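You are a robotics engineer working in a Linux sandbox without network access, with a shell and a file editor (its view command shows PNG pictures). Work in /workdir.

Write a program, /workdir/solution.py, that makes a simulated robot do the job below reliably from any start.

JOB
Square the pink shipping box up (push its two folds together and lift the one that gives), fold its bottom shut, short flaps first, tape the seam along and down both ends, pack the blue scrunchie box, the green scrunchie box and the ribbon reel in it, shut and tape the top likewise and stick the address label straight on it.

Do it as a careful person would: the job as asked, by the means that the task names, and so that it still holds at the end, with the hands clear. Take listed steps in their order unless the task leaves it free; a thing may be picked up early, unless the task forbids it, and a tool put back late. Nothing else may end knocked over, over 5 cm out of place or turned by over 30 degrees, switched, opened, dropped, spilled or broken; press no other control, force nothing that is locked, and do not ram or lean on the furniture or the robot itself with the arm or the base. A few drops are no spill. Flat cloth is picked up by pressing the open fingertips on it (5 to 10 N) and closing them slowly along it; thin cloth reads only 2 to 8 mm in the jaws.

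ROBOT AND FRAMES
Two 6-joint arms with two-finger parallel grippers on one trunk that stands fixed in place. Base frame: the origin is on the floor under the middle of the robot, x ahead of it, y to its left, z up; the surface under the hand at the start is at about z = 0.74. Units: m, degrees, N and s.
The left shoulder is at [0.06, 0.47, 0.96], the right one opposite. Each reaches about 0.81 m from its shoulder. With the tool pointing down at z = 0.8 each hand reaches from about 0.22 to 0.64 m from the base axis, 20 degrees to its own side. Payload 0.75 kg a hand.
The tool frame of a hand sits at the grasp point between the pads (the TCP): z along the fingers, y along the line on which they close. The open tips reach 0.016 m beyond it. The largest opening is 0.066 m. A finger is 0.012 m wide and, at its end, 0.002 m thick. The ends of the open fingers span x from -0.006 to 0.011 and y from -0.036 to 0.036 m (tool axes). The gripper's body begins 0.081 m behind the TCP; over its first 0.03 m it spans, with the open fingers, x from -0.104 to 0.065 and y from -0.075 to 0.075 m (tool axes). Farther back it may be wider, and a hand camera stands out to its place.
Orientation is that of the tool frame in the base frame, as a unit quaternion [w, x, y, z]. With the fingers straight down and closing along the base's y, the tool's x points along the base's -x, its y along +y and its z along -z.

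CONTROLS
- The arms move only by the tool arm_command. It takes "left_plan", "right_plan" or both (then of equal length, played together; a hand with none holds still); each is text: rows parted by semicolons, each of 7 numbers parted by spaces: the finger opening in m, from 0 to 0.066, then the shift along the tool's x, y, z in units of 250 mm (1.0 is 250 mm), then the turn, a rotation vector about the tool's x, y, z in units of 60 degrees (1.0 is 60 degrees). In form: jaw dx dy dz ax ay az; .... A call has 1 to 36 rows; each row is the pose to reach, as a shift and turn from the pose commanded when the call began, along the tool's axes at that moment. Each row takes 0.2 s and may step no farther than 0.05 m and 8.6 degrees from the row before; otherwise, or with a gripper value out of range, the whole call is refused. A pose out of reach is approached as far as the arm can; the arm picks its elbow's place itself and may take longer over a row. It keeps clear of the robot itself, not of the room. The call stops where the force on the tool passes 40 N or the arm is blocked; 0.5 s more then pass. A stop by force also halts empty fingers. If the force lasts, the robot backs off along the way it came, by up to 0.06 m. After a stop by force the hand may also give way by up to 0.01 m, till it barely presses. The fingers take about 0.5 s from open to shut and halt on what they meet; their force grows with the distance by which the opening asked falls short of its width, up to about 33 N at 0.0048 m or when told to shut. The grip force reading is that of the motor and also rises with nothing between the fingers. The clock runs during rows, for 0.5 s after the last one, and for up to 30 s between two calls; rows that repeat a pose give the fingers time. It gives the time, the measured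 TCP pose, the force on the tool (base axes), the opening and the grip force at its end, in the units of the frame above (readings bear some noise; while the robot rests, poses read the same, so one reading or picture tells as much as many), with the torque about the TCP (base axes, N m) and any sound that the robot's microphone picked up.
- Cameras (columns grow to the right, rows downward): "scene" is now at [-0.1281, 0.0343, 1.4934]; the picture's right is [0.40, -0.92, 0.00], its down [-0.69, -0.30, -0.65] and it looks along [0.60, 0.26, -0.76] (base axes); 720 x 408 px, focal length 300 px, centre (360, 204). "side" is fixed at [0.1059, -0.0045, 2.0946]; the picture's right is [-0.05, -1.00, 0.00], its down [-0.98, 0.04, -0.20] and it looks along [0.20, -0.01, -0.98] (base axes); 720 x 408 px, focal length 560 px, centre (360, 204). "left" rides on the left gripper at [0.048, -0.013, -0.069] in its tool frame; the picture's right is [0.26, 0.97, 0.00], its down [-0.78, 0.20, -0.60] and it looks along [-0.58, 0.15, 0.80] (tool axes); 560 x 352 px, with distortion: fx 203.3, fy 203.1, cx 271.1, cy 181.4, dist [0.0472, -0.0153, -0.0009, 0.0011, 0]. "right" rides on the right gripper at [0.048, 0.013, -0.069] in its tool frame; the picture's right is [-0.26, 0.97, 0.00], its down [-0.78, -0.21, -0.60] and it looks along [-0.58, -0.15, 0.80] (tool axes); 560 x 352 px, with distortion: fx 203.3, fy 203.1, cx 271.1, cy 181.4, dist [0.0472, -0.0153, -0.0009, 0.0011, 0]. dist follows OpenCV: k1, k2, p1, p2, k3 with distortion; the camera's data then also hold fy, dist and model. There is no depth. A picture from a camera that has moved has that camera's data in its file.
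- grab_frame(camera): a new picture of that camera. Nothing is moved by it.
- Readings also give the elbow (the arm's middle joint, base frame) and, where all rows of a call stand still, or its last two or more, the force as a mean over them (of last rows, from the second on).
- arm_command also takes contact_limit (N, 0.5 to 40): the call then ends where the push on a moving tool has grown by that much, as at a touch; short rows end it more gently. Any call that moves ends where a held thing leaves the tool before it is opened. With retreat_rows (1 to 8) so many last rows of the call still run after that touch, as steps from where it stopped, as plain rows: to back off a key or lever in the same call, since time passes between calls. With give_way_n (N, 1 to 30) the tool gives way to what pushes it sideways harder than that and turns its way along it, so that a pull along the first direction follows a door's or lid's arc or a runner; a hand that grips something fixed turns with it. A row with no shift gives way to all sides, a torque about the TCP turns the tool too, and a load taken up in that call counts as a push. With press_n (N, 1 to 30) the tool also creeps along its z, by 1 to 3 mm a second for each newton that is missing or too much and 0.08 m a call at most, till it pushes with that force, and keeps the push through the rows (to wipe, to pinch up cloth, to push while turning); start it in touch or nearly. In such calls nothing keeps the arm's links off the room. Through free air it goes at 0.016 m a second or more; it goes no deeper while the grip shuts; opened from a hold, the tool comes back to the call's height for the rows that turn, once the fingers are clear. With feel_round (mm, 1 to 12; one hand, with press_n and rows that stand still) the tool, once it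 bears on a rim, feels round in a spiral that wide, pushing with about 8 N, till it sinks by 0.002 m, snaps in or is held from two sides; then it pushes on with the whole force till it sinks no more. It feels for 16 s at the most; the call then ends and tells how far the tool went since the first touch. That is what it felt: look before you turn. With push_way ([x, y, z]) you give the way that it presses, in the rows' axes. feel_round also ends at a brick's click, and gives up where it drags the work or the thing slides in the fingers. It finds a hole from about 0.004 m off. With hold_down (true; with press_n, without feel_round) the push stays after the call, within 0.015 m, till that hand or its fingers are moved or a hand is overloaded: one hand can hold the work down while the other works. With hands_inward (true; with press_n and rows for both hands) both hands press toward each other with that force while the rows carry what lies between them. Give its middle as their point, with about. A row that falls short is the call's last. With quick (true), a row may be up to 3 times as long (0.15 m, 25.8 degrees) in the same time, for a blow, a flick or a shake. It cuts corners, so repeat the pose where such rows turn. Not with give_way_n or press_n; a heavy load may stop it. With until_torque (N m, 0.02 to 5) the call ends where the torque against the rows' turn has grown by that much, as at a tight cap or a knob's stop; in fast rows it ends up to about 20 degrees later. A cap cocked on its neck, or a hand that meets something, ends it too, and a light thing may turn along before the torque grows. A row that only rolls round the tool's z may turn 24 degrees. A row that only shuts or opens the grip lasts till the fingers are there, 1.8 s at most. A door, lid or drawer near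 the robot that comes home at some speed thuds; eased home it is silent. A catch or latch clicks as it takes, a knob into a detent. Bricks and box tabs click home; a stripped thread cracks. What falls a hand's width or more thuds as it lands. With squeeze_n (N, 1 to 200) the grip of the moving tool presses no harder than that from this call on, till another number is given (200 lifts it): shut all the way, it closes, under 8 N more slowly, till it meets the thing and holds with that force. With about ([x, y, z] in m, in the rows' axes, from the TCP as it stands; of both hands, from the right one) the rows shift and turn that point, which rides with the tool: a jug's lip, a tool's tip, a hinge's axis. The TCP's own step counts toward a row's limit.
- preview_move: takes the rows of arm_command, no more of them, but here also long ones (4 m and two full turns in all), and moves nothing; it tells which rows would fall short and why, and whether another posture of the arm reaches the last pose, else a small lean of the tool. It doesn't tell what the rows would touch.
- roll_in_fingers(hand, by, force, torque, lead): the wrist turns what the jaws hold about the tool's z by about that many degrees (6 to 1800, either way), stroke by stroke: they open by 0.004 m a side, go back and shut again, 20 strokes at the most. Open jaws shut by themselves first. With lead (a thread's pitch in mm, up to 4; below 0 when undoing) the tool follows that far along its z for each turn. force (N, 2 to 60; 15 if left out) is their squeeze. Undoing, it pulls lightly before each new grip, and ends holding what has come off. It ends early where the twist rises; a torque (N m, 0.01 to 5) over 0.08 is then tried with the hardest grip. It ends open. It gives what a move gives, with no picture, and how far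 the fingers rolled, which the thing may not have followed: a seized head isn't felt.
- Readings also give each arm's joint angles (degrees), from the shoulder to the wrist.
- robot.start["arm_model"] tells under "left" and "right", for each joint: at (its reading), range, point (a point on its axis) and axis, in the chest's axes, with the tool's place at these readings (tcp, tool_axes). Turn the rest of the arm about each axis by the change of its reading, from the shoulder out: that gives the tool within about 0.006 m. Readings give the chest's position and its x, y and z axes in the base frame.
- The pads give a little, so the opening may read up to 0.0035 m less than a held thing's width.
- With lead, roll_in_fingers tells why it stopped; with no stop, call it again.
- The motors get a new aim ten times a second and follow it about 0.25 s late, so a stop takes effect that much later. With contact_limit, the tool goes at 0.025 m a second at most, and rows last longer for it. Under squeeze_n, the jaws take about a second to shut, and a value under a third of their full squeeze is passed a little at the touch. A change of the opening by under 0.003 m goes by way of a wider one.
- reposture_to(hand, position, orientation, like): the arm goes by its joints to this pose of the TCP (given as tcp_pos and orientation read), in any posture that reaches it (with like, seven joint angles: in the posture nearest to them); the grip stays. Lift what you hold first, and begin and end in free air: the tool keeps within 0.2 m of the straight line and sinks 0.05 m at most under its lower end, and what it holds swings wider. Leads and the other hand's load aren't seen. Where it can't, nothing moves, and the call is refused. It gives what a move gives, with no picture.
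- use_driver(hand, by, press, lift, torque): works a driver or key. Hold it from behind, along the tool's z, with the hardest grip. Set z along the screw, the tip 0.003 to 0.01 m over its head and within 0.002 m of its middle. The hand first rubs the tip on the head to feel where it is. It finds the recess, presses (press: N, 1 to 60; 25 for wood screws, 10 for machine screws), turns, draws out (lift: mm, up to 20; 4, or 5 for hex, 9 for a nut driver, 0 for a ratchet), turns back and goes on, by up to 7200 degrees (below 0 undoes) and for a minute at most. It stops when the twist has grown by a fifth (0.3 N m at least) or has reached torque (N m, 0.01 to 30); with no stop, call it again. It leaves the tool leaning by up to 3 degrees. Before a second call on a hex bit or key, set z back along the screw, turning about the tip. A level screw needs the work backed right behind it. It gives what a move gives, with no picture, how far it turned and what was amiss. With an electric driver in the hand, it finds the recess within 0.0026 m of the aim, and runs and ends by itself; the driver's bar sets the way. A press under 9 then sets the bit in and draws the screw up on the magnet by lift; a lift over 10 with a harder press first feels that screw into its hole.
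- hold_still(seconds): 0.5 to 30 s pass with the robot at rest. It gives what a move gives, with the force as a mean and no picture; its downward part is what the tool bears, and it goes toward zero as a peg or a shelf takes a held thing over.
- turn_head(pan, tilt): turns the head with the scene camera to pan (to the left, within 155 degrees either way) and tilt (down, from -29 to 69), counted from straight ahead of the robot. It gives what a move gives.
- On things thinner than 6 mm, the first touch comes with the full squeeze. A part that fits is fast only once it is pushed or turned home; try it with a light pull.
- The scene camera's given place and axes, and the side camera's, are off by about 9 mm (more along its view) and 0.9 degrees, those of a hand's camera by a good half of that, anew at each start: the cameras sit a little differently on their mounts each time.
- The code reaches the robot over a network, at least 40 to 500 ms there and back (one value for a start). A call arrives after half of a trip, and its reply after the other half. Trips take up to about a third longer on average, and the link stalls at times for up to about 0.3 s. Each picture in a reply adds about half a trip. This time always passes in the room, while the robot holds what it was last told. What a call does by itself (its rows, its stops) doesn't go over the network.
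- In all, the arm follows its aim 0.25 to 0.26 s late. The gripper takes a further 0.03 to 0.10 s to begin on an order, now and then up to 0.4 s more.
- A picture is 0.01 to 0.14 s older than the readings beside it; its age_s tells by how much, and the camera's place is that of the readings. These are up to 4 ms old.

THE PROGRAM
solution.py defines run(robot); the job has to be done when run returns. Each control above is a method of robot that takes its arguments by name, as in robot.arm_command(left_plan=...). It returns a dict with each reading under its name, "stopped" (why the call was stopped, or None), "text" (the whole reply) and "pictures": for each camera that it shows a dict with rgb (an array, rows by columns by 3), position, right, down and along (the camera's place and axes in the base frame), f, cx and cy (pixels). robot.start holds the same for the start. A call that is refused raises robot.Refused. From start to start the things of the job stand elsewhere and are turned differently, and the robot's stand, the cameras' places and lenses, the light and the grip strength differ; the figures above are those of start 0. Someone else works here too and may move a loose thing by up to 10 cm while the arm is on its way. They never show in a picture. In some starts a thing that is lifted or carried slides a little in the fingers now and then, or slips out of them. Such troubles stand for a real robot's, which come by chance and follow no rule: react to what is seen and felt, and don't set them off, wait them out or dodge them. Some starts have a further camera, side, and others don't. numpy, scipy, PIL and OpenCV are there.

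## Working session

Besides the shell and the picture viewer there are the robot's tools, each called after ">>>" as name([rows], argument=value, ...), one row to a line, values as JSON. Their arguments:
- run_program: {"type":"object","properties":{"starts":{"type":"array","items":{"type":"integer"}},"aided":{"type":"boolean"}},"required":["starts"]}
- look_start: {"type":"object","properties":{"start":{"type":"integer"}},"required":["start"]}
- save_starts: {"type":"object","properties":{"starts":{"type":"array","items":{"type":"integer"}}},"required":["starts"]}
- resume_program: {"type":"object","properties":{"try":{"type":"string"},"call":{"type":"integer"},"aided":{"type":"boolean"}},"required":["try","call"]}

Start 0 reads:
t: 0.0
left_tcp_pos: [0.3667, 0.2013, 0.9946]
left_orientation: [-0.004, 0.0, 1.0, 0.004]
left_wrist_force: [-0.4, 0.3, 0.1]
left_torque: [0.02, 0.01, 0.0]
left_gripper_width: 0.066
left_grip_force: 0.1
left_joint angles: [41.2, 10.7, 0.0, 88.8, 0.1, 81.2, 41.1]
left_elbow: [0.146, 0.3949, 1.2439]
right_tcp_pos: [0.3471, -0.0697, 1.0103]
right_orientation: [-0.004, 0.0, 1.0, -0.006]
right_wrist_force: [-0.7, 0.6, -0.8]
right_torque: [0.03, -0.02, -0.01]
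right_gripper_width: 0.066
right_grip_force: 0.1
right_joint angles: [54.3, 28.6, 0.0, 58.5, 0.1, 93.8, 54.3]
right_elbow: [0.1739, -0.3109, 1.1949]
chest position: [-0.0, 0.0001, 0.9598]
chest axes: [[1.0, -0.0002, 0.0], [0.0002, 1.0, 0.0], [0.0, 0.0, 1.0]]
head pan, tilt: [23.5, 49.2]
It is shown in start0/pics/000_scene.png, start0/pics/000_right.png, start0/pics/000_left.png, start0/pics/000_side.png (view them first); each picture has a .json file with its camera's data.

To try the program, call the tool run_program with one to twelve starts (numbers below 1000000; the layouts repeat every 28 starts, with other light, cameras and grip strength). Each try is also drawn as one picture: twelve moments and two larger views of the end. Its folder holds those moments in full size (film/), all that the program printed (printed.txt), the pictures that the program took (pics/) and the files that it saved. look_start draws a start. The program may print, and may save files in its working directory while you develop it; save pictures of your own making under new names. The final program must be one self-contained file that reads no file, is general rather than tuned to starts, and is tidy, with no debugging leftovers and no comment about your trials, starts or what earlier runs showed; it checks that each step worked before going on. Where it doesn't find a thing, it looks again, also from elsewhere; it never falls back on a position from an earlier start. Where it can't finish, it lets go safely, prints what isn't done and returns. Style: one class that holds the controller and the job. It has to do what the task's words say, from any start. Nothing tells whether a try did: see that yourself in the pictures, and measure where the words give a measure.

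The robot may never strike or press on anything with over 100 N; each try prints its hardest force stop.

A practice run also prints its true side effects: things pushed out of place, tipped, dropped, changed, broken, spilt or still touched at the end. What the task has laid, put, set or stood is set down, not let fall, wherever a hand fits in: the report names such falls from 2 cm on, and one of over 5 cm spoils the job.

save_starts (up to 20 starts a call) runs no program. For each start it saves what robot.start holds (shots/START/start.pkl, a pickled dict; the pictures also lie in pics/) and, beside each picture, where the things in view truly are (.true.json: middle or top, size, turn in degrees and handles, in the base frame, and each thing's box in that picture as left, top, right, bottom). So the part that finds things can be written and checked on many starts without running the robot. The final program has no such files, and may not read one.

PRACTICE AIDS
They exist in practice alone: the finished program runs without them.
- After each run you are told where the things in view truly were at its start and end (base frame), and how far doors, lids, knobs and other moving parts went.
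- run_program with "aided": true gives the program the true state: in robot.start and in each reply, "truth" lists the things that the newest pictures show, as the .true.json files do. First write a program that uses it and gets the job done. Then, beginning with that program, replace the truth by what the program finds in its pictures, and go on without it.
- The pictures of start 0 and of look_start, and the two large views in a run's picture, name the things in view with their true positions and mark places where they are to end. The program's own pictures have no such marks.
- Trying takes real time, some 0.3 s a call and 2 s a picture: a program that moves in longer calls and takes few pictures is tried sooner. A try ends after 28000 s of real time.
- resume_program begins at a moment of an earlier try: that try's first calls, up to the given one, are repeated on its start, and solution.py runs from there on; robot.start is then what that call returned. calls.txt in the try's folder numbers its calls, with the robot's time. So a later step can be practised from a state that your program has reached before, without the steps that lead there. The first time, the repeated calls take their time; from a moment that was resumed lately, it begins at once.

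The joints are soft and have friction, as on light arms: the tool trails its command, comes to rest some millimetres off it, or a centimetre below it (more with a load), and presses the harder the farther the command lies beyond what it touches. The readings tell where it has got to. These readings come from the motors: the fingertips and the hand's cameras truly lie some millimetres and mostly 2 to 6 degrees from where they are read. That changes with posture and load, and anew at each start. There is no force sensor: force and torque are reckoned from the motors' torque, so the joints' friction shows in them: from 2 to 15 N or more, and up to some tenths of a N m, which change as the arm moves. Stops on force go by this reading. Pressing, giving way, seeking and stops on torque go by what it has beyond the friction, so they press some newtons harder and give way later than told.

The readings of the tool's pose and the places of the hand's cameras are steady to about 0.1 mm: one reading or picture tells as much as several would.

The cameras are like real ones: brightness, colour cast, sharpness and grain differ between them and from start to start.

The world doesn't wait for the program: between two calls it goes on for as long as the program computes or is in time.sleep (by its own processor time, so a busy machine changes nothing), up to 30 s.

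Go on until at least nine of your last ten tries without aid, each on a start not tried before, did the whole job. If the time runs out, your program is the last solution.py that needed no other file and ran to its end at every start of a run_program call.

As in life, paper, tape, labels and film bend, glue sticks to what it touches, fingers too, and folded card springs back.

```bash
cd /workdir; ls -laR . | head -60; nproc; free -g; python3 -V; pip list 2>/dev/null | head -50
```

```text
.:
total 16
drwxr-xr-x  4 agent agent 4096 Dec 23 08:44 .
drwxr-xr-x 22 root  root  4096 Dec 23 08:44 ..
drwxr-xr-x  2 agent agent 4096 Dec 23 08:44 pics
drwxr-xr-x  3 agent agent 4096 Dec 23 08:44 start0

./pics:
total 8
drwxr-xr-x 2 agent agent 4096 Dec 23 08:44 .
drwxr-xr-x 4 agent agent 4096 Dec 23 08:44 ..

./start0:
total 12
drwxr-xr-x 3 agent agent 4096 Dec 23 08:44 .
drwxr-xr-x 4 agent agent 4096 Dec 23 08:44 ..
drwxr-xr-x 2 agent agent 4096 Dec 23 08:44 pics

./start0/pics:
total 1484
drwxr-xr-x 2 agent agent   4096 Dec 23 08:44 .
drwxr-xr-x 3 agent agent   4096 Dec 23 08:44 ..
-rw-r--r-- 1 agent agent    275 Jan  1  1970 000_left.json
-rw-r--r-- 1 agent agent 292490 Jan  1  1970 000_left.png
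-rw-r--r-- 1 agent agent    279 Jan  1  1970 000_right.json
-rw-r--r-- 1 agent agent 306184 Jan  1  1970 000_right.png
-rw-r--r-- 1 agent agent    199 Jan  1  1970 000_scene.json
-rw-r--r-- 1 agent agent 411993 Jan  1  1970 000_scene.png
-rw-r--r-- 1 agent agent    198 Jan  1  1970 000_side.json
-rw-r--r-- 1 agent agent 476347 Jan  1  1970 000_side.png
2
               total        used        free      shared  buff/cache   available
Mem:               3           0           3           0           0           3
Swap:              0           0           0
Python 3.13.15
```

View /workdir/start0/pics/000_scene.png

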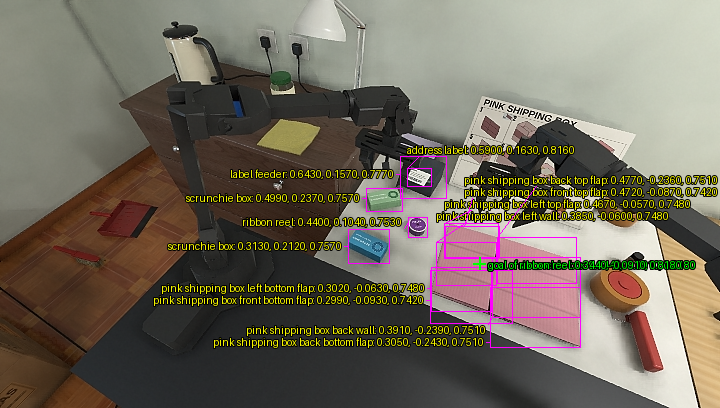

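View /workdir/start0/pics/000_side.png

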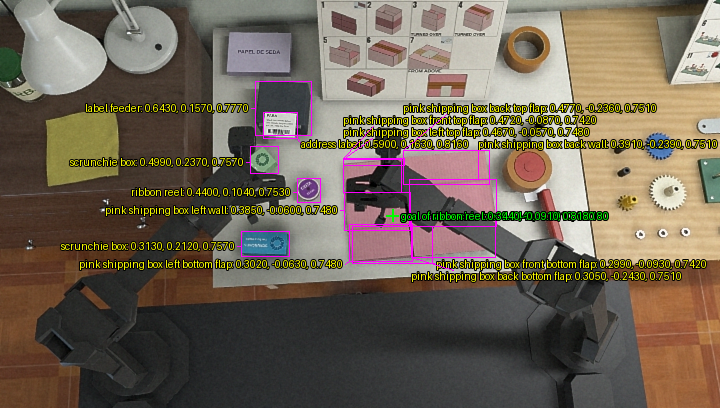

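View /workdir/start0/pics/000_left.png

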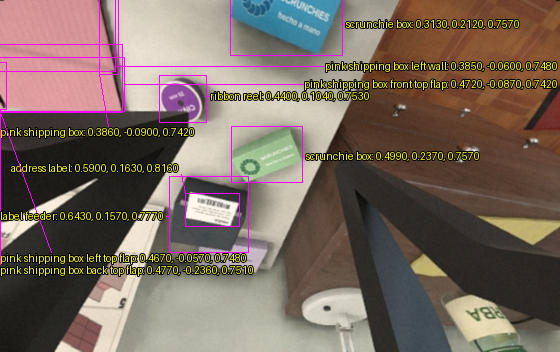

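View /workdir/start0/pics/000_right.png

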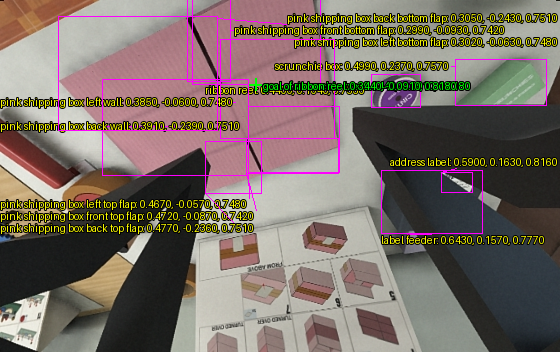

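>>> save_starts(starts=[0,1,2,3,4,5,6,7,8,9,10,11,12,13])

```text
shots/0: start.pkl, pics/000_scene.true.json, pics/000_right.true.json, pics/000_left.true.json, pics/000_side.true.json
shots/1: start.pkl, pics/000_scene.true.json, pics/000_right.true.json, pics/000_left.true.json, pics/000_side.true.json
shots/2: start.pkl, pics/000_scene.true.json, pics/000_right.true.json, pics/000_left.true.json, pics/000_side.true.json
shots/3: start.pkl, pics/000_scene.true.json, pics/000_right.true.json, pics/000_left.true.json, pics/000_side.true.json
shots/4: start.pkl, pics/000_scene.true.json, pics/000_right.true.json, pics/000_left.true.json, pics/000_side.true.json
shots/5: start.pkl, pics/000_scene.true.json, pics/000_right.true.json, pics/000_left.true.json, pics/000_side.true.json
shots/6: start.pkl, pics/000_scene.true.json, pics/000_right.true.json, pics/000_left.true.json, pics/000_side.true.json
shots/7: start.pkl, pics/000_scene.true.json, pics/000_right.true.json, pics/000_left.true.json, pics/000_side.true.json
shots/8: start.pkl, pics/000_scene.true.json, pics/000_right.true.json, pics/000_left.true.json, pics/000_side.true.json
shots/9: start.pkl, pics/000_scene.true.json, pics/000_right.true.json, pics/000_left.true.json, pics/000_side.true.json
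shots/10: start.pkl, pics/000_scene.true.json, pics/000_right.true.json, pics/000_left.true.json, pics/000_side.true.json
shots/11: start.pkl, pics/000_scene.true.json, pics/000_right.true.json, pics/000_left.true.json, pics/000_side.true.json
shots/12: start.pkl, pics/000_scene.true.json, pics/000_right.true.json, pics/000_left.true.json, pics/000_side.true.json
shots/13: start.pkl, pics/000_scene.true.json, pics/000_right.true.json, pics/000_left.true.json, pics/000_side.true.json
```

```bash
cd /workdir; cat start0/pics/*.json; python3 -c "
import numpy, scipy, cv2, PIL; print(numpy.__version__, scipy.__version__, cv2.__version__, PIL.__version__)"; python3 -c "import matplotlib" ; python3 -c "import mujoco"; python3 -c "import sklearn"; which gcc g++
```

```text
{"position": [0.3188, 0.188, 1.0637], "right": [-0.2551, 0.9669, 0.0107], "down": [0.7818, 0.1996, 0.5907], "along": [0.569, 0.1591, -0.8068], "f": 203.3, "cx": 271.1, "cy": 181.4, "fy": 203.1, "dist": [0.0472, -0.0153, -0.0009, 0.0011, 0], "model": "radial", "age_s": 0.032}{"position": [0.2995, -0.0566, 1.0805], "right": [0.2558, 0.9666, -0.0128], "down": [0.7815, -0.199, 0.5913], "along": [0.5691, -0.1613, -0.8063], "f": 203.3, "cx": 271.1, "cy": 181.4, "fy": 203.1, "dist": [0.0472, -0.0153, -0.0009, 0.0011, 0], "model": "radial", "age_s": 0.025}{"position": [-0.1281, 0.0343, 1.4934], "right": [0.3987, -0.9171, 0.0], "down": [-0.6945, -0.3019, -0.6531], "along": [0.5989, 0.2604, -0.7573], "f": 300.5, "cx": 360.0, "cy": 204.0, "age_s": 0.029}{"position": [0.1059, -0.0045, 2.0946], "right": [-0.046, -0.9989, 0.0], "down": [-0.9777, 0.045, -0.2049], "along": [0.2047, -0.0094, -0.9788], "f": 560.5, "cx": 360.0, "cy": 204.0, "age_s": 0.056}2.3.5 1.16.1 4.12.0 12.3.0Traceback (most recent call last):
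  File "<string>", line 1, in <module>
    import matplotlib
ModuleNotFoundError: No module named 'matplotlib'
Traceback (most recent call last):
  File "<string>", line 1, in <module>
    import sklearn
ModuleNotFoundError: No module named 'sklearn'
which: no gcc in (/usr/local/sbin:/usr/local/bin:/usr/sbin:/usr/bin:/sbin:/bin)
which: no g++ in (/usr/local/sbin:/usr/local/bin:/usr/sbin:/usr/bin:/sbin:/bin)
```

```bash
cd /workdir; ls -R shots/0; python3 -c "
import pickle
d=pickle.load(open('shots/0/start.pkl','rb'))
for k,v in d.items():
    if k=='pictures':
        for c,p in v.items(): print(c,{a:(b if a!='rgb' else b.shape) for a,b in p.items()})
    else: print(k,':',v)
"; cat shots/0/pics/000_side.true.json
```

```text
shots/0:
pics
start.pkl

shots/0/pics:
000_left.json
000_left.png
000_left.true.json
000_right.json
000_right.png
000_right.true.json
000_scene.json
000_scene.png
000_scene.true.json
000_side.json
000_side.png
000_side.true.json
stopped : None
text : t: 0.0
left_tcp_pos: [0.3667, 0.2013, 0.9946]
left_orientation: [-0.004, 0.0, 1.0, 0.004]
left_wrist_force: [-0.4, 0.3, 0.1]
left_torque: [0.02, 0.01, 0.0]
left_gripper_width: 0.066
left_grip_force: 0.1
left_joint angles: [41.2, 10.7, 0.0, 88.8, 0.1, 81.2, 41.1]
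left_elbow: [0.146, 0.3949, 1.2439]
right_tcp_pos: [0.3471, -0.0697, 1.0103]
right_orientation: [-0.004, 0.0, 1.0, -0.006]
right_wrist_force: [-0.7, 0.6, -0.8]
right_torque: [0.03, -0.02, -0.01]
right_gripper_width: 0.066
right_grip_force: 0.1
right_joint angles: [54.3, 28.6, 0.0, 58.5, 0.1, 93.8, 54.3]
right_elbow: [0.1739, -0.3109, 1.1949]
chest position: [-0.0, 0.0001, 0.9598]
chest axes: [[1.0, -0.0002, 0.0], [0.0002, 1.0, 0.0], [0.0, 0.0, 1.0]]
head pan, tilt: [23.5, 49.2]
t : 0.0
left_tcp_pos : [0.3667, 0.2013, 0.9946]
left_orientation : [-0.004, 0.0, 1.0, 0.004]
left_wrist_force : [-0.4, 0.3, 0.1]
left_torque : [0.02, 0.01, 0.0]
left_gripper_width : 0.066
left_grip_force : 0.1
left_joint angles : [41.2, 10.7, 0.0, 88.8, 0.1, 81.2, 41.1]
left_elbow : [0.146, 0.3949, 1.2439]
right_tcp_pos : [0.3471, -0.0697, 1.0103]
right_orientation : [-0.004, 0.0, 1.0, -0.006]
right_wrist_force : [-0.7, 0.6, -0.8]
right_torque : [0.03, -0.02, -0.01]
right_gripper_width : 0.066
right_grip_force : 0.1
right_joint angles : [54.3, 28.6, 0.0, 58.5, 0.1, 93.8, 54.3]
right_elbow : [0.1739, -0.3109, 1.1949]
chest position : [-0.0, 0.0001, 0.9598]
chest axes : [[1.0, -0.0002, 0.0], [0.0002, 1.0, 0.0], [0.0, 0.0, 1.0]]
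head pan, tilt : [23.5, 49.2]
scene {'position': array([-0.1281,  0.0343,  1.4934]), 'right': array([ 0.3987, -0.9171,  0.    ]), 'down': array([-0.6945, -0.3019, -0.6531]), 'along': array([ 0.5989,  0.2604, -0.7573]), 'f': 300.5, 'cx': 360.0, 'cy': 204.0, 'age_s': 0.029, 'rgb': (408, 720, 3)}
right {'position': array([ 0.2995, -0.0566,  1.0805]), 'right': array([ 0.2558,  0.9666, -0.0128]), 'down': array([ 0.7815, -0.199 ,  0.5913]), 'along': array([ 0.5691, -0.1613, -0.8063]), 'f': 203.3, 'cx': 271.1, 'cy': 181.4, 'fy': 203.1, 'dist': array([ 0.0472, -0.0153, -0.0009,  0.0011,  0.    ]), 'model': 'radial', 'age_s': 0.025, 'rgb': (352, 560, 3)}
left {'position': array([0.3188, 0.188 , 1.0637]), 'right': array([-0.2551,  0.9669,  0.0107]), 'down': array([0.7818, 0.1996, 0.5907]), 'along': array([ 0.569 ,  0.1591, -0.8068]), 'f': 203.3, 'cx': 271.1, 'cy': 181.4, 'fy': 203.1, 'dist': array([ 0.0472, -0.0153, -0.0009,  0.0011,  0.    ]), 'model': 'radial', 'age_s': 0.032, 'rgb': (352, 560, 3)}
side {'position': array([ 0.1059, -0.0045,  2.0946]), 'right': array([-0.046 , -0.9989,  0.    ]), 'down': array([-0.9777,  0.045 , -0.2049]), 'along': array([ 0.2047, -0.0094, -0.9788]), 'f': 560.5, 'cx': 360.0, 'cy': 204.0, 'age_s': 0.056, 'rgb': (408, 720, 3)}
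arm_model : {'left': {'at': [41.19, 10.7, 0.0, 88.8, 0.07, 81.21, 41.11], 'range': [[-175.0, 175.0], [-104.0, 70.0], [0.0, 0.0], [2.0, 178.0], [-175.0, 175.0], [-105.0, 126.0], [-175.0, 175.0]], 'point': [[0.06, 0.47, -0.048], [0.06, 0.47, 0.0], [0.06, 0.47, 0.0], [0.1459, 0.3948, 0.2837], [0.2944, 0.2649, 0.2507], [0.3686, 0.1999, 0.2342], [0.3676, 0.2007, 0.1295]], 'axis': [[0.0, 0.0, -1.0], [0.6585, 0.7525, 0.0], [0.0, 0.0, 0.0], [0.6585, 0.7525, 0.0], [-0.7422, 0.6495, 0.165], [0.6584, 0.7527, -0.0012], [0.0101, -0.0073, 0.9999]], 'slides': [False, False, False, False, False, False, False], 'tcp': [0.3667, 0.2014, 0.0345], 'tool_axes': [[-1.0, 0.0004, 0.0093], [0.0004, 1.0, 0.0073], [-0.0093, 0.0073, -0.9999]]}, 'right': {'at': [54.34, 28.61, 0.0, 58.49, 0.05, 93.8, 54.26], 'range': [[-175.0, 175.0], [-104.0, 70.0], [0.0, 0.0], [2.0, 178.0], [-175.0, 175.0], [-105.0, 126.0], [-175.0, 175.0]], 'point': [[0.06, -0.47, -0.0481], [0.06, -0.47, 0.0], [0.06, -0.47, 0.0], [0.1742, -0.3108, 0.2348], [0.2907, -0.1485, 0.245], [0.3489, -0.0674, 0.25], [0.3479, -0.0686, 0.1453]], 'axis': [[0.0, 0.0, 1.0], [-0.8125, 0.583, 0.0], [0.0, 0.0, 0.0], [-0.8125, 0.583, 0.0], [0.5822, 0.8114, 0.0506], [-0.8125, 0.583, 0.0009], [-0.0099, -0.0123, -0.9999]], 'slides': [False, False, False, False, False, False, False], 'tcp': [0.347, -0.0698, 0.0503], 'tool_axes': [[-1.0, -0.0006, 0.0091], [-0.0007, 0.9999, -0.0122], [-0.0091, -0.0123, -0.9999]]}}
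{"time_s": 0.0, "things": [{"name": "pink shipping box", "centre": [0.386, -0.09, 0.742], "size": [0.21, 0.096, 0.004], "yaw": -88.0, "tilt": 0, "foot_top_z": [0.74, 0.743]}, {"name": "scrunchie box", "centre": [0.313, 0.212, 0.757], "size": [0.105, 0.052, 0.034], "yaw": 85.0, "tilt": 0, "foot_top_z": [0.74, 0.774], "box": [241, 231, 289, 256]}, {"name": "pink shipping box inside", "top": [0.344, -0.091, 0.818], "size": [0.198, 0.138], "yaw": -88.0}, {"name": "scrunchie box", "centre": [0.499, 0.237, 0.757], "size": [0.105, 0.052, 0.034], "yaw": 128.0, "tilt": 0, "foot_top_z": [0.74, 0.774], "box": [250, 146, 278, 173]}, {"name": "ribbon reel", "centre": [0.44, 0.104, 0.753], "size": [0.054, 0.054, 0.027], "yaw": -57.0, "tilt": 0, "foot_top_z": [0.74, 0.767], "box": [297, 178, 320, 202]}, {"name": "address label", "centre": [0.59, 0.163, 0.816], "size": [0.076, 0.06, 0.0], "yaw": -96.0, "tilt": 0, "foot_top_z": [0.815, 0.816], "box": [263, 112, 297, 138]}, {"name": "pink shipping box left bottom flap", "centre": [0.302, -0.063, 0.748], "handles": [[0.273, -0.088, 0.749]], "moves": "turns", "axis": [0.04, -1.0, 0.03], "pivot": [0.34, -0.061, 0.748], "now": 0.0, "shut_open": [90.0, 0.0], "box": [349, 224, 412, 261]}, {"name": "pink shipping box left wall", "centre": [0.385, -0.06, 0.748], "moves": "turns", "axis": [-1.0, -0.04, 0.0], "pivot": [0.387, -0.135, 0.749], "now": 2.0, "shut_open": [90.0, 0.0], "box": [344, 192, 410, 230]}, {"name": "pink shipping box front bottom flap", "centre": [0.299, -0.093, 0.742], "handles": [[0.268, -0.06, 0.742]], "moves": "turns", "axis": [-0.04, 1.0, 0.0], "pivot": [0.338, -0.091, 0.742], "now": 0.0, "shut_open": [90.0, 0.0], "box": [352, 226, 432, 263]}, {"name": "pink shipping box left top flap", "centre": [0.467, -0.057, 0.748], "handles":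 [[0.497, -0.055, 0.748]], "moves": "turns", "axis": [-0.04, 1.0, -0.03], "pivot": [0.429, -0.058, 0.748], "now": 0.0, "shut_open": [90.0, 0.0], "box": [343, 159, 401, 192]}, {"name": "pink shipping box front top flap", "centre": [0.472, -0.087, 0.742], "handles": [[0.502, -0.085, 0.742]], "moves": "turns", "axis": [0.04, -1.0, 0.0], "pivot": [0.434, -0.088, 0.742], "now": 0.0, "shut_open": [90.0, 0.0], "box": [343, 158, 404, 165]}, {"name": "pink shipping box back wall", "centre": [0.391, -0.239, 0.751], "moves": "turns", "axis": [-1.0, -0.04, 0.0], "pivot": [0.395, -0.344, 0.749], "now": 178.0, "shut_open": [90.0, 0.0], "box": [409, 179, 496, 226]}, {"name": "pink shipping box back bottom flap", "centre": [0.305, -0.243, 0.751], "handles": [[0.276, -0.278, 0.751]], "moves": "turns", "axis": [0.04, -1.0, 0.0], "pivot": [0.343, -0.241, 0.751], "now": 0.0, "shut_open": [90.0, 0.0], "box": [411, 218, 495, 257]}, {"name": "pink shipping box back top flap", "centre": [0.477, -0.236, 0.751], "handles": [[0.507, -0.235, 0.751]], "moves": "turns", "axis": [-0.04, 1.0, 0.0], "pivot": [0.439, -0.238, 0.751], "now": 0.0, "shut_open": [90.0, 0.0], "box": [403, 150, 489, 184]}, {"name": "label feeder", "centre": [0.643, 0.157, 0.777], "size": [0.12, 0.118, 0.075], "yaw": -96.0, "tilt": 0, "foot_top_z": [0.74, 0.815], "box": [255, 81, 311, 135]}]}
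```

>>> save_starts(starts=[14,15,16,17,18,19,20,21,22,23,24,25,26,27])

```text
shots/14: start.pkl, pics/000_scene.true.json, pics/000_right.true.json, pics/000_left.true.json, pics/000_side.true.json
shots/15: start.pkl, pics/000_scene.true.json, pics/000_right.true.json, pics/000_left.true.json, pics/000_side.true.json
shots/16: start.pkl, pics/000_scene.true.json, pics/000_right.true.json, pics/000_left.true.json, pics/000_side.true.json
shots/17: start.pkl, pics/000_scene.true.json, pics/000_right.true.json, pics/000_left.true.json, pics/000_side.true.json
shots/18: start.pkl, pics/000_scene.true.json, pics/000_right.true.json, pics/000_left.true.json, pics/000_side.true.json
shots/19: start.pkl, pics/000_scene.true.json, pics/000_right.true.json, pics/000_left.true.json, pics/000_side.true.json
shots/20: start.pkl, pics/000_scene.true.json, pics/000_right.true.json, pics/000_left.true.json, pics/000_side.true.json
shots/21: start.pkl, pics/000_scene.true.json, pics/000_right.true.json, pics/000_left.true.json, pics/000_side.true.json
shots/22: start.pkl, pics/000_scene.true.json, pics/000_right.true.json, pics/000_left.true.json, pics/000_side.true.json
shots/23: start.pkl, pics/000_scene.true.json, pics/000_right.true.json, pics/000_left.true.json, pics/000_side.true.json
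shots/24: start.pkl, pics/000_scene.true.json, pics/000_right.true.json, pics/000_left.true.json, pics/000_side.true.json
shots/25: start.pkl, pics/000_scene.true.json, pics/000_right.true.json, pics/000_left.true.json, pics/000_side.true.json
shots/26: start.pkl, pics/000_scene.true.json, pics/000_right.true.json, pics/000_left.true.json, pics/000_side.true.json
shots/27: start.pkl, pics/000_scene.true.json, pics/000_right.true.json, pics/000_left.true.json, pics/000_side.true.json
```

```bash
cd /workdir; mkdir -p tmp; cat > lib_view.py <<'E'
import numpy as np, cv2, pickle, json, glob, os
def up(path,out,box=None,k=3):
    im=cv2.imread(path)
    if box: im=im[box[1]:box[3],box[0]:box[2]]
    cv2.imwrite(out,cv2.resize(im,None,fx=k,fy=k,interpolation=cv2.INTER_CUBIC))
def mosaic(paths,out,cols=3,k=1.0,box=None,labels=True):
    ims=[]
    for p in paths:
        im=cv2.imread(p)
        if box: im=im[box[1]:box[3],box[0]:box[2]]
        im=cv2.resize(im,None,fx=k,fy=k,interpolation=cv2.INTER_CUBIC if k>1 else cv2.INTER_AREA)
        if labels:
            t='/'.join(p.split('/')[-3:]).replace('/pics','').replace('.png','')
            cv2.putText(im,t,(3,13),0,0.45,(0,0,0),3);cv2.putText(im,t,(3,13),0,0.45,(0,255,255),1)
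        ims.append(im)
    h=max(i.shape[0] for i in ims);w=max(i.shape[1] for i in ims)
    rows=(len(ims)+cols-1)//cols
    M=np.zeros((rows*h,cols*w,3),np.uint8)
    for n,i in enumerate(ims): M[n//cols*h:n//cols*h+i.shape[0],n%cols*w:n%cols*w+i.shape[1]]=i
    cv2.imwrite(out,M)
E
python3 -c "
from lib_view import *
up('shots/0/pics/000_side.png','tmp/a.png',(200,0,620,300),3)
up('shots/0/pics/000_scene.png','tmp/b.png',(320,80,720,408),3)
for s in range(28):
    d=pickle.load(open(f'shots/{s}/start.pkl','rb'))
    T={}
    for f in glob.glob(f'shots/{s}/pics/*.true.json'):
        for t in json.load(open(f))['things']: T[(t['name'],tuple(t.get('centre',t.get('top'))))]=t
    print(s,list(d['pictures']),d['head pan, tilt'],d['pictures']['scene']['position'],d['pictures']['scene']['f'])
    for (n,c),t in T.items():
        if 'size' in t and 'inside' not in n: print('    ',n,c,t['size'],t['yaw'])
" | head -120
```

```text
0 ['scene', 'right', 'left', 'side'] [23.5, 49.2] [-0.1281  0.0343  1.4934] 300.5
     pink shipping box (0.386, -0.09, 0.742) [0.21, 0.096, 0.004] -88.0
     scrunchie box (0.313, 0.212, 0.757) [0.105, 0.052, 0.034] 85.0
     scrunchie box (0.499, 0.237, 0.757) [0.105, 0.052, 0.034] 128.0
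     ribbon reel (0.44, 0.104, 0.753) [0.054, 0.054, 0.027] -57.0
     address label (0.59, 0.163, 0.816) [0.076, 0.06, 0.0] -96.0
     label feeder (0.643, 0.157, 0.777) [0.12, 0.118, 0.075] -96.0
1 ['scene', 'right', 'left', 'side'] [-12.3, 53.2] [-0.1272 -0.0174  1.4877] 305.1
     pink shipping box (0.355, -0.207, 0.742) [0.21, 0.096, 0.004] -100.0
     scrunchie box (0.403, 0.029, 0.757) [0.105, 0.052, 0.034] 100.0
     scrunchie box (0.278, 0.009, 0.757) [0.105, 0.052, 0.034] 45.0
     ribbon reel (0.313, 0.13, 0.753) [0.054, 0.054, 0.027] -120.0
     address label (0.516, 0.077, 0.816) [0.076, 0.06, 0.0] -87.0
     label feeder (0.569, 0.08, 0.777) [0.12, 0.118, 0.075] -87.0
     shipping box leaflet (0.688, -0.254, 0.873) [0.42, 0.193, 0.265] -85.0
2 ['scene', 'right', 'left', 'side'] [-23.8, 63.5] [-0.1445 -0.0276  1.4742] 267.7
     pink shipping box (0.406, -0.26, 0.742) [0.21, 0.096, 0.004] -112.0
     scrunchie box (0.311, 0.069, 0.757) [0.105, 0.052, 0.034] 95.0
     scrunchie box (0.482, -0.093, 0.757) [0.105, 0.052, 0.034] 5.0
     ribbon reel (0.419, 0.078, 0.753) [0.054, 0.054, 0.027] 59.0
     address label (0.508, 0.072, 0.816) [0.076, 0.06, 0.0] -115.0
     label feeder (0.556, 0.05, 0.777) [0.12, 0.118, 0.075] -115.0
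     red tape gun (0.426, -0.597, 0.769) [0.307, 0.125, 0.058] 11.0
3 ['scene', 'right', 'left', 'side'] [13.2, 49.6] [-0.1198  0.0206  1.4886] 249.1
     pink shipping box (0.402, 0.024, 0.742) [0.21, 0.096, 0.004] -85.0
     scrunchie box (0.341, 0.204, 0.757) [0.105, 0.052, 0.034] -80.0
     scrunchie box (0.426, 0.267, 0.757) [0.105, 0.052, 0.034] -85.0
     ribbon reel (0.524, 0.184, 0.753) [0.054, 0.054, 0.027] -153.0
     address label (0.596, 0.204, 0.816) [0.076, 0.06, 0.0] -77.0
     label feeder (0.647, 0.216, 0.777) [0.12, 0.118, 0.075] -77.0
4 ['scene', 'right', 'left', 'side'] [15.2, 55.4] [-0.1308  0.0206  1.4846] 265.8
     pink shipping box (0.353, -0.172, 0.742) [0.21, 0.096, 0.004] -67.0
     scrunchie box (0.274, 0.073, 0.757) [0.105, 0.052, 0.034] -84.0
     scrunchie box (0.41, 0.104, 0.757) [0.105, 0.052, 0.034] -25.0
     ribbon reel (0.443, 0.205, 0.753) [0.054, 0.054, 0.027] 32.0
     address label (0.558, 0.116, 0.816) [0.076, 0.06, 0.0] -87.0
     label feeder (0.611, 0.119, 0.777) [0.12, 0.118, 0.075] -87.0
5 ['scene', 'right', 'left', 'side'] [-23.8, 59.0] [-0.1389 -0.0299  1.4798] 252.9
     pink shipping box (0.412, -0.174, 0.742) [0.21, 0.096, 0.004] -72.0
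     scrunchie box (0.404, 0.184, 0.757) [0.105, 0.052, 0.034] 80.0
     scrunchie box (0.483, 0.021, 0.757) [0.105, 0.052, 0.034] -16.0
     ribbon reel (0.491, 0.134, 0.753) [0.054, 0.054, 0.027] 165.0
     address label (0.586, 0.101, 0.816) [0.076, 0.06, 0.0] -91.0
     red tape gun (0.507, -0.498, 0.769) [0.307, 0.125, 0.058] 4.0
     label feeder (0.639, 0.1, 0.777) [0.12, 0.118, 0.075] -91.0
6 ['scene', 'right', 'left', 'side'] [-4.5, 55.6] [-0.1285 -0.0061  1.4844] 244.7
     pink shipping box (0.346, -0.219, 0.742) [0.21, 0.096, 0.004] -104.0
     scrunchie box (0.394, 0.119, 0.757) [0.105, 0.052, 0.034] -20.0
     scrunchie box (0.325, 0.001, 0.757) [0.105, 0.052, 0.034] 60.0
     ribbon reel (0.431, -0.018, 0.753) [0.054, 0.054, 0.027] 142.0
     address label (0.53, 0.082, 0.816) [0.076, 0.06, 0.0] -90.0
     shipping box leaflet (0.634, -0.228, 0.873) [0.42, 0.193, 0.265] -88.0
     label feeder (0.583, 0.082, 0.777) [0.12, 0.118, 0.075] -90.0
7 ['scene', 'right', 'left', 'side'] [-6.4, 47.3] [-0.1195 -0.0098  1.4963] 292.0
     scrunchie box (0.411, 0.084, 0.757) [0.105, 0.052, 0.034] 122.0
     scrunchie box (0.391, 0.218, 0.757) [0.105, 0.052, 0.034] 23.0
     ribbon reel (0.492, -0.051, 0.753) [0.054, 0.054, 0.027] -53.0
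     address label (0.537, 0.216, 0.816) [0.076, 0.06, 0.0] -115.0
     label feeder (0.585, 0.193, 0.777) [0.12, 0.118, 0.075] -115.0
     red tape gun (0.383, -0.422, 0.769) [0.307, 0.125, 0.058] 8.0
     shipping box leaflet (0.7, -0.174, 0.873) [0.42, 0.193, 0.265] -92.0
8 ['scene', 'right', 'left', 'side'] [-15.4, 61.8] [-0.1389 -0.0187  1.4762] 244.1
     pink shipping box (0.417, -0.193, 0.742) [0.21, 0.096, 0.004] -90.0
     scrunchie box (0.335, 0.12, 0.757) [0.105, 0.052, 0.034] 90.0
     scrunchie box (0.463, 0.136, 0.757) [0.105, 0.052, 0.034] -70.0
     ribbon reel (0.458, -0.046, 0.753) [0.054, 0.054, 0.027] 25.0
     address label (0.58, 0.082, 0.816) [0.076, 0.06, 0.0] -90.0
     label feeder (0.633, 0.082, 0.777) [0.12, 0.118, 0.075] -90.0
     shipping box leaflet (0.766, -0.238, 0.873) [0.42, 0.193, 0.265] -90.0
9 ['scene', 'right', 'left', 'side'] [-8.9, 53.8] [-0.1271 -0.0126  1.4868] 248.1
     pink shipping box (0.36, -0.153, 0.742) [0.21, 0.096, 0.004] -82.0
     scrunchie box (0.282, 0.148, 0.757) [0.105, 0.052, 0.034] -79.0
     scrunchie box (0.376, 0.165, 0.757) [0.105, 0.052, 0.034] -84.0
     ribbon reel (0.404, 0.048, 0.753) [0.054, 0.054, 0.027] 36.0
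     address label (0.577, 0.107, 0.816) [0.076, 0.06, 0.0] -62.0
     red tape gun (0.416, -0.496, 0.769) [0.307, 0.125, 0.058] 19.0
     shipping box leaflet (0.742, -0.233, 0.873) [0.42, 0.193, 0.265] -93.0
10 ['scene', 'right', 'left', 'side'] [-14.2, 47.0] [-0.1213 -0.0217  1.4968] 312.1
     pink shipping box (0.417, -0.143, 0.742) [0.21, 0.096, 0.004] -90.0
     scrunchie box (0.484, 0.048, 0.757) [0.105, 0.052, 0.034] -89.0
     scrunchie box (0.336, 0.151, 0.757) [0.105, 0.052, 0.034] -102.0
     ribbon reel (0.47, 0.216, 0.753) [0.054, 0.054, 0.027] 30.0
     address label (0.58, 0.132, 0.816) [0.076, 0.06, 0.0] -90.0
     label feeder (0.633, 0.132, 0.777) [0.12, 0.118, 0.075] -90.0
11 ['scene', 'right', 'left', 'side'] [2.9, 57.6] [-0.1309  0.0039  1.4815] 271.3
     pink shipping box (0.421, -0.162, 0.742) [0.21, 0.096, 0.004] -90.0
     scrunchie box (0.285, 0.004, 0.757) [0.105, 0.052, 0.034] -149.0
     scrunchie box (0.295, 0.177, 0.757) [0.105, 0.052, 0.034] -127.0
     ribbon reel (0.416, 0.067, 0.753) [0.054, 0.054, 0.027] 90.0
     address label (0.555, 0.15, 0.816) [0.076, 0.06, 0.0] -98.0
     label feeder (0.608, 0.142, 0.777) [0.12, 0.118, 0.075] -98.0
12 ['scene', 'right', 'left', 'side'] [-7.7, 47.0] [-0.1194 -0.0118  1.4969] 287.5
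     pink shipping box (0.367, -0.193, 0.742) [0.21, 0.096, 0.004] -90.0
     scrunchie box (0.247, 0.112, 0.757) [0.105, 0.052, 0.034] -87.0
     scrunchie box (0.331, 0.188, 0.757) [0.105, 0.052, 0.034] 89.0
     ribbon reel (0.528, -0.097, 0.753) [0.054, 0.054, 0.027] 179.0
     address label (0.53, 0.082, 0.816) [0.076, 0.06, 0.0] -90.0
     label feeder (0.583, 0.082, 0.777) [0.12, 0.118, 0.075] -90.0
13 ['scene', 'right', 'left', 'side'] [-12.5, 64.1] [-0.1412 -0.0145  1.4735] 327.5
     scrunchie box (0.29, 0.151, 0.757) [0.105, 0.052, 0.034] 171.0
     scrunchie box (0.343, 0.069, 0.757) [0.105, 0.052, 0.034] 11.0
     ribbon reel (0.396, 0.235, 0.753) [0.054, 0.054, 0.027] -36.0
     address label (0.53, 0.182, 0.816) [0.076, 0.06, 0.0] -90.0
     label feeder (0.583, 0.182, 0.777) [0.12, 0.118, 0.075] -90.0
     desk lamp (0.651, 0.48, 1.088) [0.17, 0.374, 0.456] -90.0
14 ['scene', 'right', 'left', 'side'] [-20.8, 55.2] [-0.133  -0.0281  1.4848] 339.4
     pink shipping box (0.337, -0.16, 0.742) [0.21, 0.096, 0.004] -62.0
     scrunchie box (0.293, 0.055, 0.757) [0.105, 0.052, 0.034] 128.0
     scrunchie box (0.485, 0.033, 0.757) [0.105, 0.052, 0.034] 5.0
     ribbon reel (0.456, 0.222, 0.753) [0.054, 0.054, 0.027] 177.0
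     address label (0.564, 0.144, 0.816) [0.076, 0.06, 0.0] -62.0
     label feeder (0.61, 0.17, 0.777) [0.12, 0.118, 0.075] -62.0
     shipping box leaflet (0.682, -0.166, 0.873) [0.42, 0.193, 0.265] -92.0
15 ['scene', 'right', 'left', 'side'] [-7.2, 53.6] [-0.1265 -0.0101  1.4871] 277.0
     pink shipping box (0.486, -0.214, 0.742) [0.21, 0.096, 0.004] -89.0
     scrunchie box (0.42, 0.028, 0.757) [0.105, 0.052, 0.034] -144.0
     scrunchie box (0.37, 0.162, 0.757) [0.105, 0.052, 0.034] 27.0
     ribbon reel (0.556, -0.025, 0.753) [0.054, 0.054, 0.027] -27.0
     address label (0.53, 0.12, 0.816) [0.076, 0.06, 0.0] -78.0
     red tape gun (0.469, -0.538, 0.769) [0.307, 0.125, 0.058] 8.0
```

View /workdir/tmp/a.png

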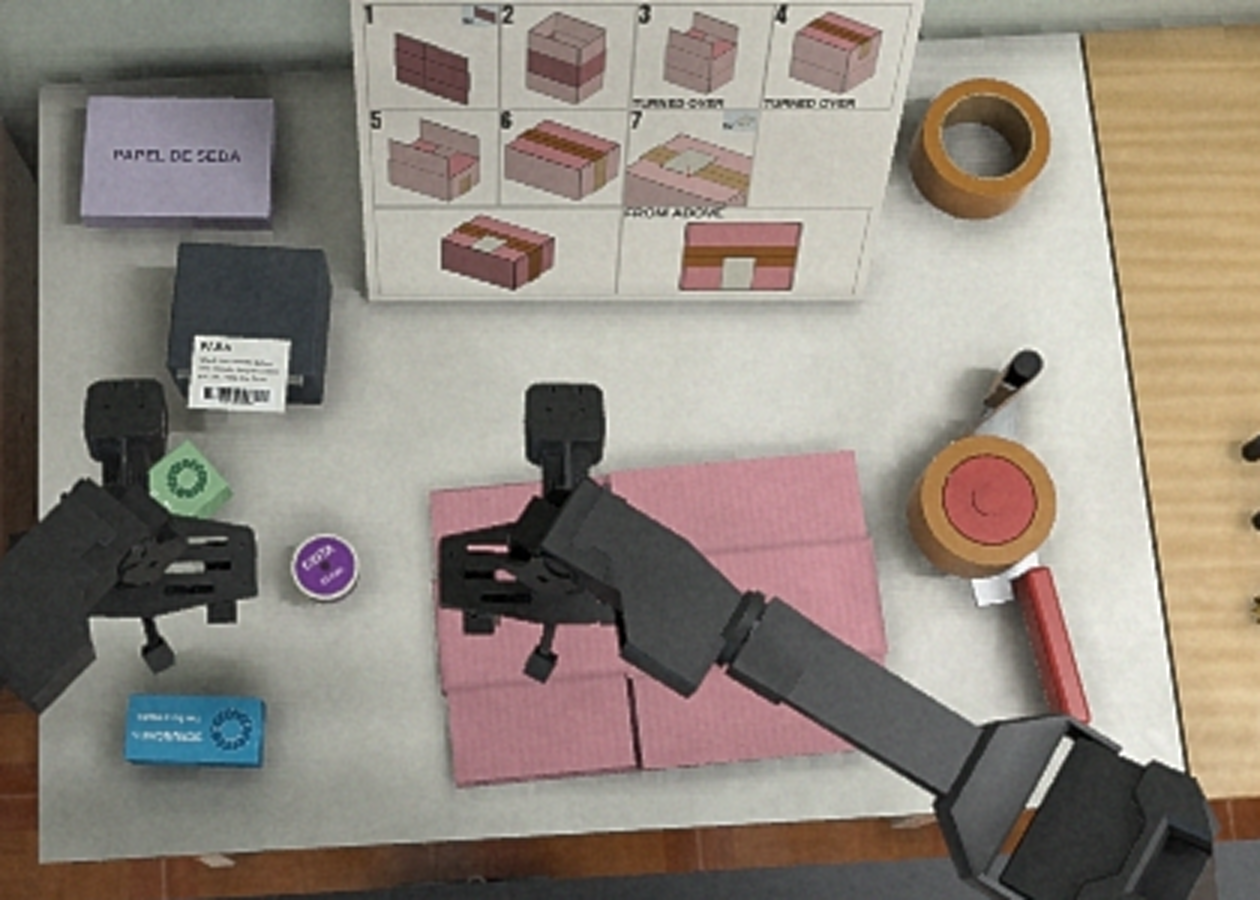

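View /workdir/tmp/b.png

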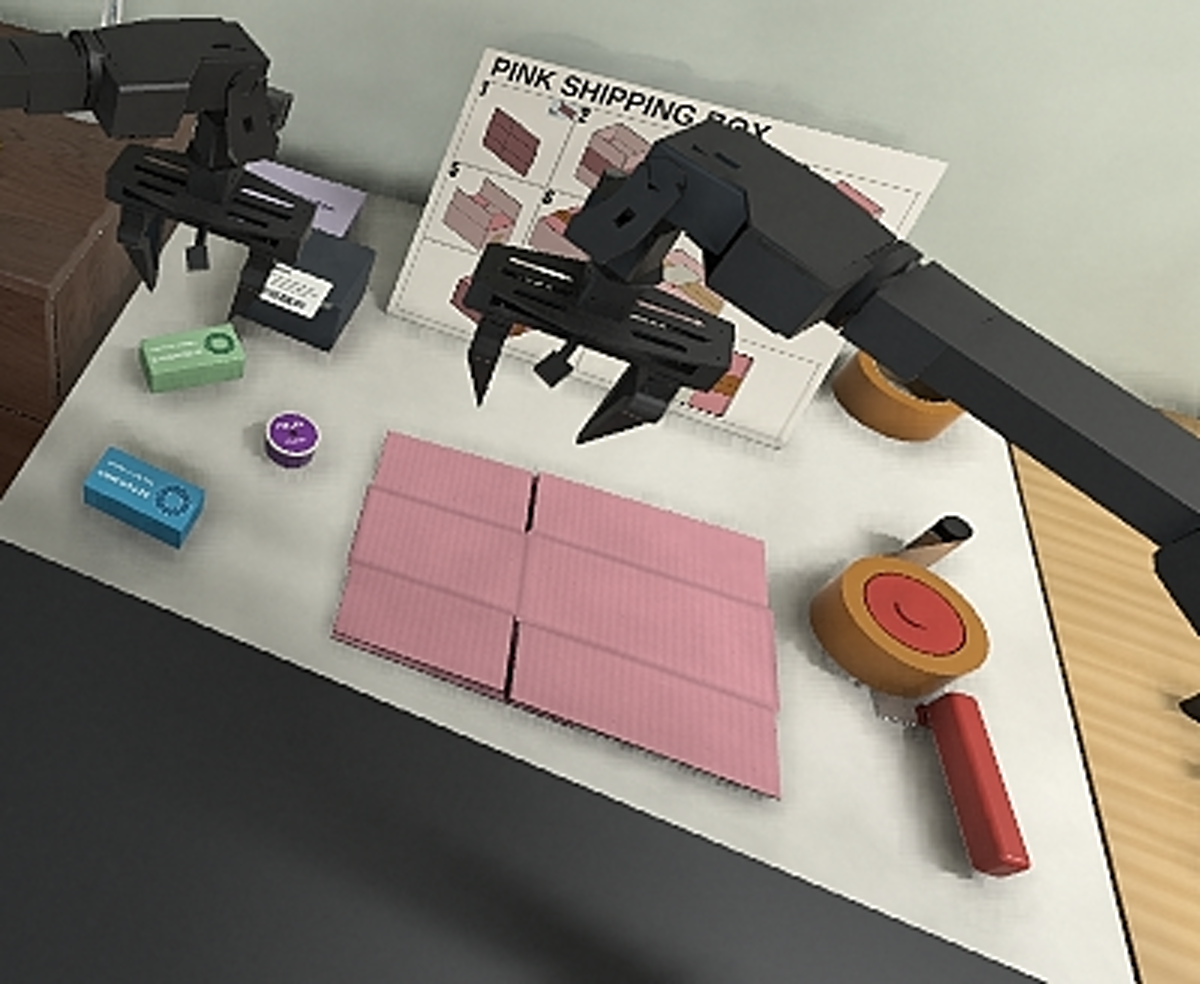

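```bash
cd /workdir; python3 -c "
from lib_view import *
for s in range(28):
    d=pickle.load(open(f'shots/{s}/start.pkl','rb'))
    p=d['pictures']
    print(s,list(p),d['left_tcp_pos'],d['right_tcp_pos'],d['chest position'], p['side']['position'] if 'side' in p else None, p['side']['f'] if 'side' in p else None,p['scene']['f'],p['left']['f'])
mosaic([f'shots/{s}/pics/000_side.png' for s in range(14) if os.path.exists(f'shots/{s}/pics/000_side.png')],'tmp/a.png',3,0.9)
mosaic([f'shots/{s}/pics/000_side.png' for s in range(14,28) if os.path.exists(f'shots/{s}/pics/000_side.png')],'tmp/b.png',3,0.9)
"
```

```text
0 ['scene', 'right', 'left', 'side'] [0.3667, 0.2013, 0.9946] [0.3471, -0.0697, 1.0103] [-0.0, 0.0001, 0.9598] [ 0.1059 -0.0045  2.0946] 560.5 300.5 203.3
1 ['scene', 'right', 'left', 'side'] [0.3518, 0.0388, 0.98] [0.3863, -0.2187, 0.9876] [-0.0001, 0.0, 0.96] [ 0.0457 -0.293   1.7069] 460.9 305.1 203.3
2 ['scene', 'right', 'left', 'side'] [0.3509, 0.0443, 0.9921] [0.4055, -0.3386, 1.0082] [-0.0, 0.0, 0.9601] [ 0.0789 -0.1332  1.7358] 437.0 267.7 203.3
3 ['scene', 'right', 'left', 'side'] [0.3654, 0.2915, 1.0571] [0.2891, -0.0207, 1.0639] [-0.0, -0.0, 0.96] [0.1215 0.2809 2.0529] 560.5 249.1 203.3
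4 ['scene', 'right', 'left', 'side'] [0.3434, 0.0853, 0.9745] [0.3091, -0.1729, 1.0636] [-0.0, -0.0001, 0.9601] [ 0.0313 -0.0818  2.0762] 560.5 265.8 203.3
5 ['scene', 'right', 'left', 'side'] [0.3234, 0.1448, 1.0463] [0.3763, -0.1822, 0.987] [0.0001, -0.0, 0.9598] [ 0.2513 -0.1753  1.7565] 417.7 252.9 203.3
6 ['scene', 'right', 'left', 'side'] [0.3522, 0.0353, 1.0185] [0.3521, -0.2262, 0.9994] [0.0001, 0.0001, 0.9599] [-0.1315 -0.2081  2.0159] 560.5 244.7 203.3
7 ['scene', 'right', 'left', 'side'] [0.3374, 0.1076, 1.0218] [0.3304, -0.1269, 1.0293] [-0.0003, 0.0002, 0.96] [-0.0874  0.0828  2.0364] 560.5 292.0 203.3
8 ['scene', 'right', 'left', 'side'] [0.3374, 0.1081, 0.9911] [0.3745, -0.1862, 1.0081] [-0.0001, 0.0, 0.9601] [ 0.2405 -0.1237  1.7576] 470.3 244.1 203.3
9 ['scene', 'right', 'left', 'side'] [0.2804, 0.0746, 1.0508] [0.3704, -0.193, 0.9828] [0.0001, 0.0, 0.9599] [ 0.112  -0.1938  1.7454] 438.2 248.1 203.3
10 ['scene', 'right', 'left', 'side'] [0.3714, 0.1928, 1.032] [0.3157, -0.1605, 1.0503] [-0.0, -0.0001, 0.9601] [0.2555 0.0594 1.7519] 354.8 312.1 203.3
11 ['scene', 'right', 'left', 'side'] [0.3438, 0.0862, 1.0263] [0.3263, -0.1362, 1.0267] [0.0001, -0.0, 0.96] [ 0.0088 -1.0233  1.6305] 560.5 271.3 203.3
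12 ['scene', 'right', 'left', 'side'] [0.3356, 0.1122, 0.9952] [0.3425, -0.2402, 1.078] [-0.0001, 0.0002, 0.9599] [ 0.0539 -0.0599  1.7583] 433.5 287.5 203.3
13 ['scene', 'right', 'left', 'side'] [0.4396, 0.2814, 0.9824] [0.3396, -0.0984, 0.9759] [-0.0, 0.0, 0.9601] [0.1857 0.0206 1.7483] 447.0 327.5 203.3
14 ['scene', 'right', 'left', 'side'] [0.3385, 0.1028, 1.0115] [0.3169, -0.158, 1.0489] [-0.0001, -0.0001, 0.9601] [ 0.0782 -0.1983  1.7053] 401.9 339.4 203.3
15 ['scene', 'right', 'left', 'side'] [0.2735, 0.0976, 1.0713] [0.3563, -0.2669, 0.9841] [-0.0003, 0.0, 0.9599] [ 0.2388 -0.1273  1.7653] 504.9 277.0 203.3
16 ['scene', 'right', 'left', 'side'] [0.29, 0.0056, 1.0133] [0.3583, -0.3097, 1.0455] [-0.0001, -0.0, 0.96] [ 0.2376 -0.0439  1.7436] 346.5 267.3 203.3
17 ['scene', 'right', 'left', 'side'] [0.3446, 0.0794, 1.0031] [0.338, -0.2469, 1.063] [-0.0001, 0.0001, 0.9599] [ 0.1764 -0.0463  1.7601] 435.9 261.8 203.3
18 ['scene', 'right', 'left', 'side'] [0.3455, 0.0757, 0.9895] [0.3131, -0.1654, 1.0657] [-0.0002, -0.0001, 0.9601] [ 0.0406 -0.1479  1.7245] 473.8 318.1 203.3
19 ['scene', 'right', 'left', 'side'] [0.2656, 0.1178, 1.079] [0.372, -0.1916, 1.0237] [0.0001, -0.0001, 0.9601] [ 0.1197 -0.1221  1.7423] 514.1 249.9 203.3
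20 ['scene', 'right', 'left', 'side'] [0.3205, 0.1506, 1.0131] [0.2705, -0.1045, 1.0713] [-0.0001, -0.0001, 0.96] [0.0074 0.1714 2.0538] 560.5 308.0 203.3
21 ['scene', 'right', 'left', 'side'] [0.4263, 0.2166, 0.9734] [0.3343, -0.1162, 0.9892] [0.0001, 0.0001, 0.9598] [0.2208 0.1824 1.7363] 390.5 333.4 203.3
22 ['scene', 'right', 'left', 'side'] [0.4214, 0.2466, 0.9785] [0.2771, -0.0843, 1.0463] [0.0, 0.0, 0.9599] [0.1256 0.1717 1.7067] 447.7 338.2 203.3
23 ['scene', 'right', 'left', 'side'] [0.3879, 0.1569, 0.9747] [0.3627, -0.2089, 1.0457] [0.0, 0.0001, 0.9601] [0.2177 0.0364 1.7495] 349.2 256.0 203.3
24 ['scene', 'right', 'left', 'side'] [0.3422, 0.0921, 0.9852] [0.3088, -0.1735, 1.0704] [-0.0, 0.0001, 0.9601] [0.1886 0.0458 1.7509] 391.8 273.1 203.3
25 ['scene', 'right', 'left', 'side'] [0.3274, 0.1356, 0.9931] [0.378, -0.1772, 0.9961] [-0.0001, -0.0, 0.9601] [ 0.155  -0.0366  1.7686] 431.8 321.9 203.3
26 ['scene', 'right', 'left', 'side'] [0.3302, 0.1281, 1.0109] [0.3621, -0.2082, 1.0031] [0.0, 0.0002, 0.96] [0.263  0.0317 1.7312] 427.9 308.8 203.3
27 ['scene', 'right', 'left', 'side'] [0.352, 0.0391, 0.9968] [0.3797, -0.2797, 1.0726] [-0.0, 0.0001, 0.96] [ 0.2366 -0.1162  1.7704] 420.2 279.2 203.3
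```

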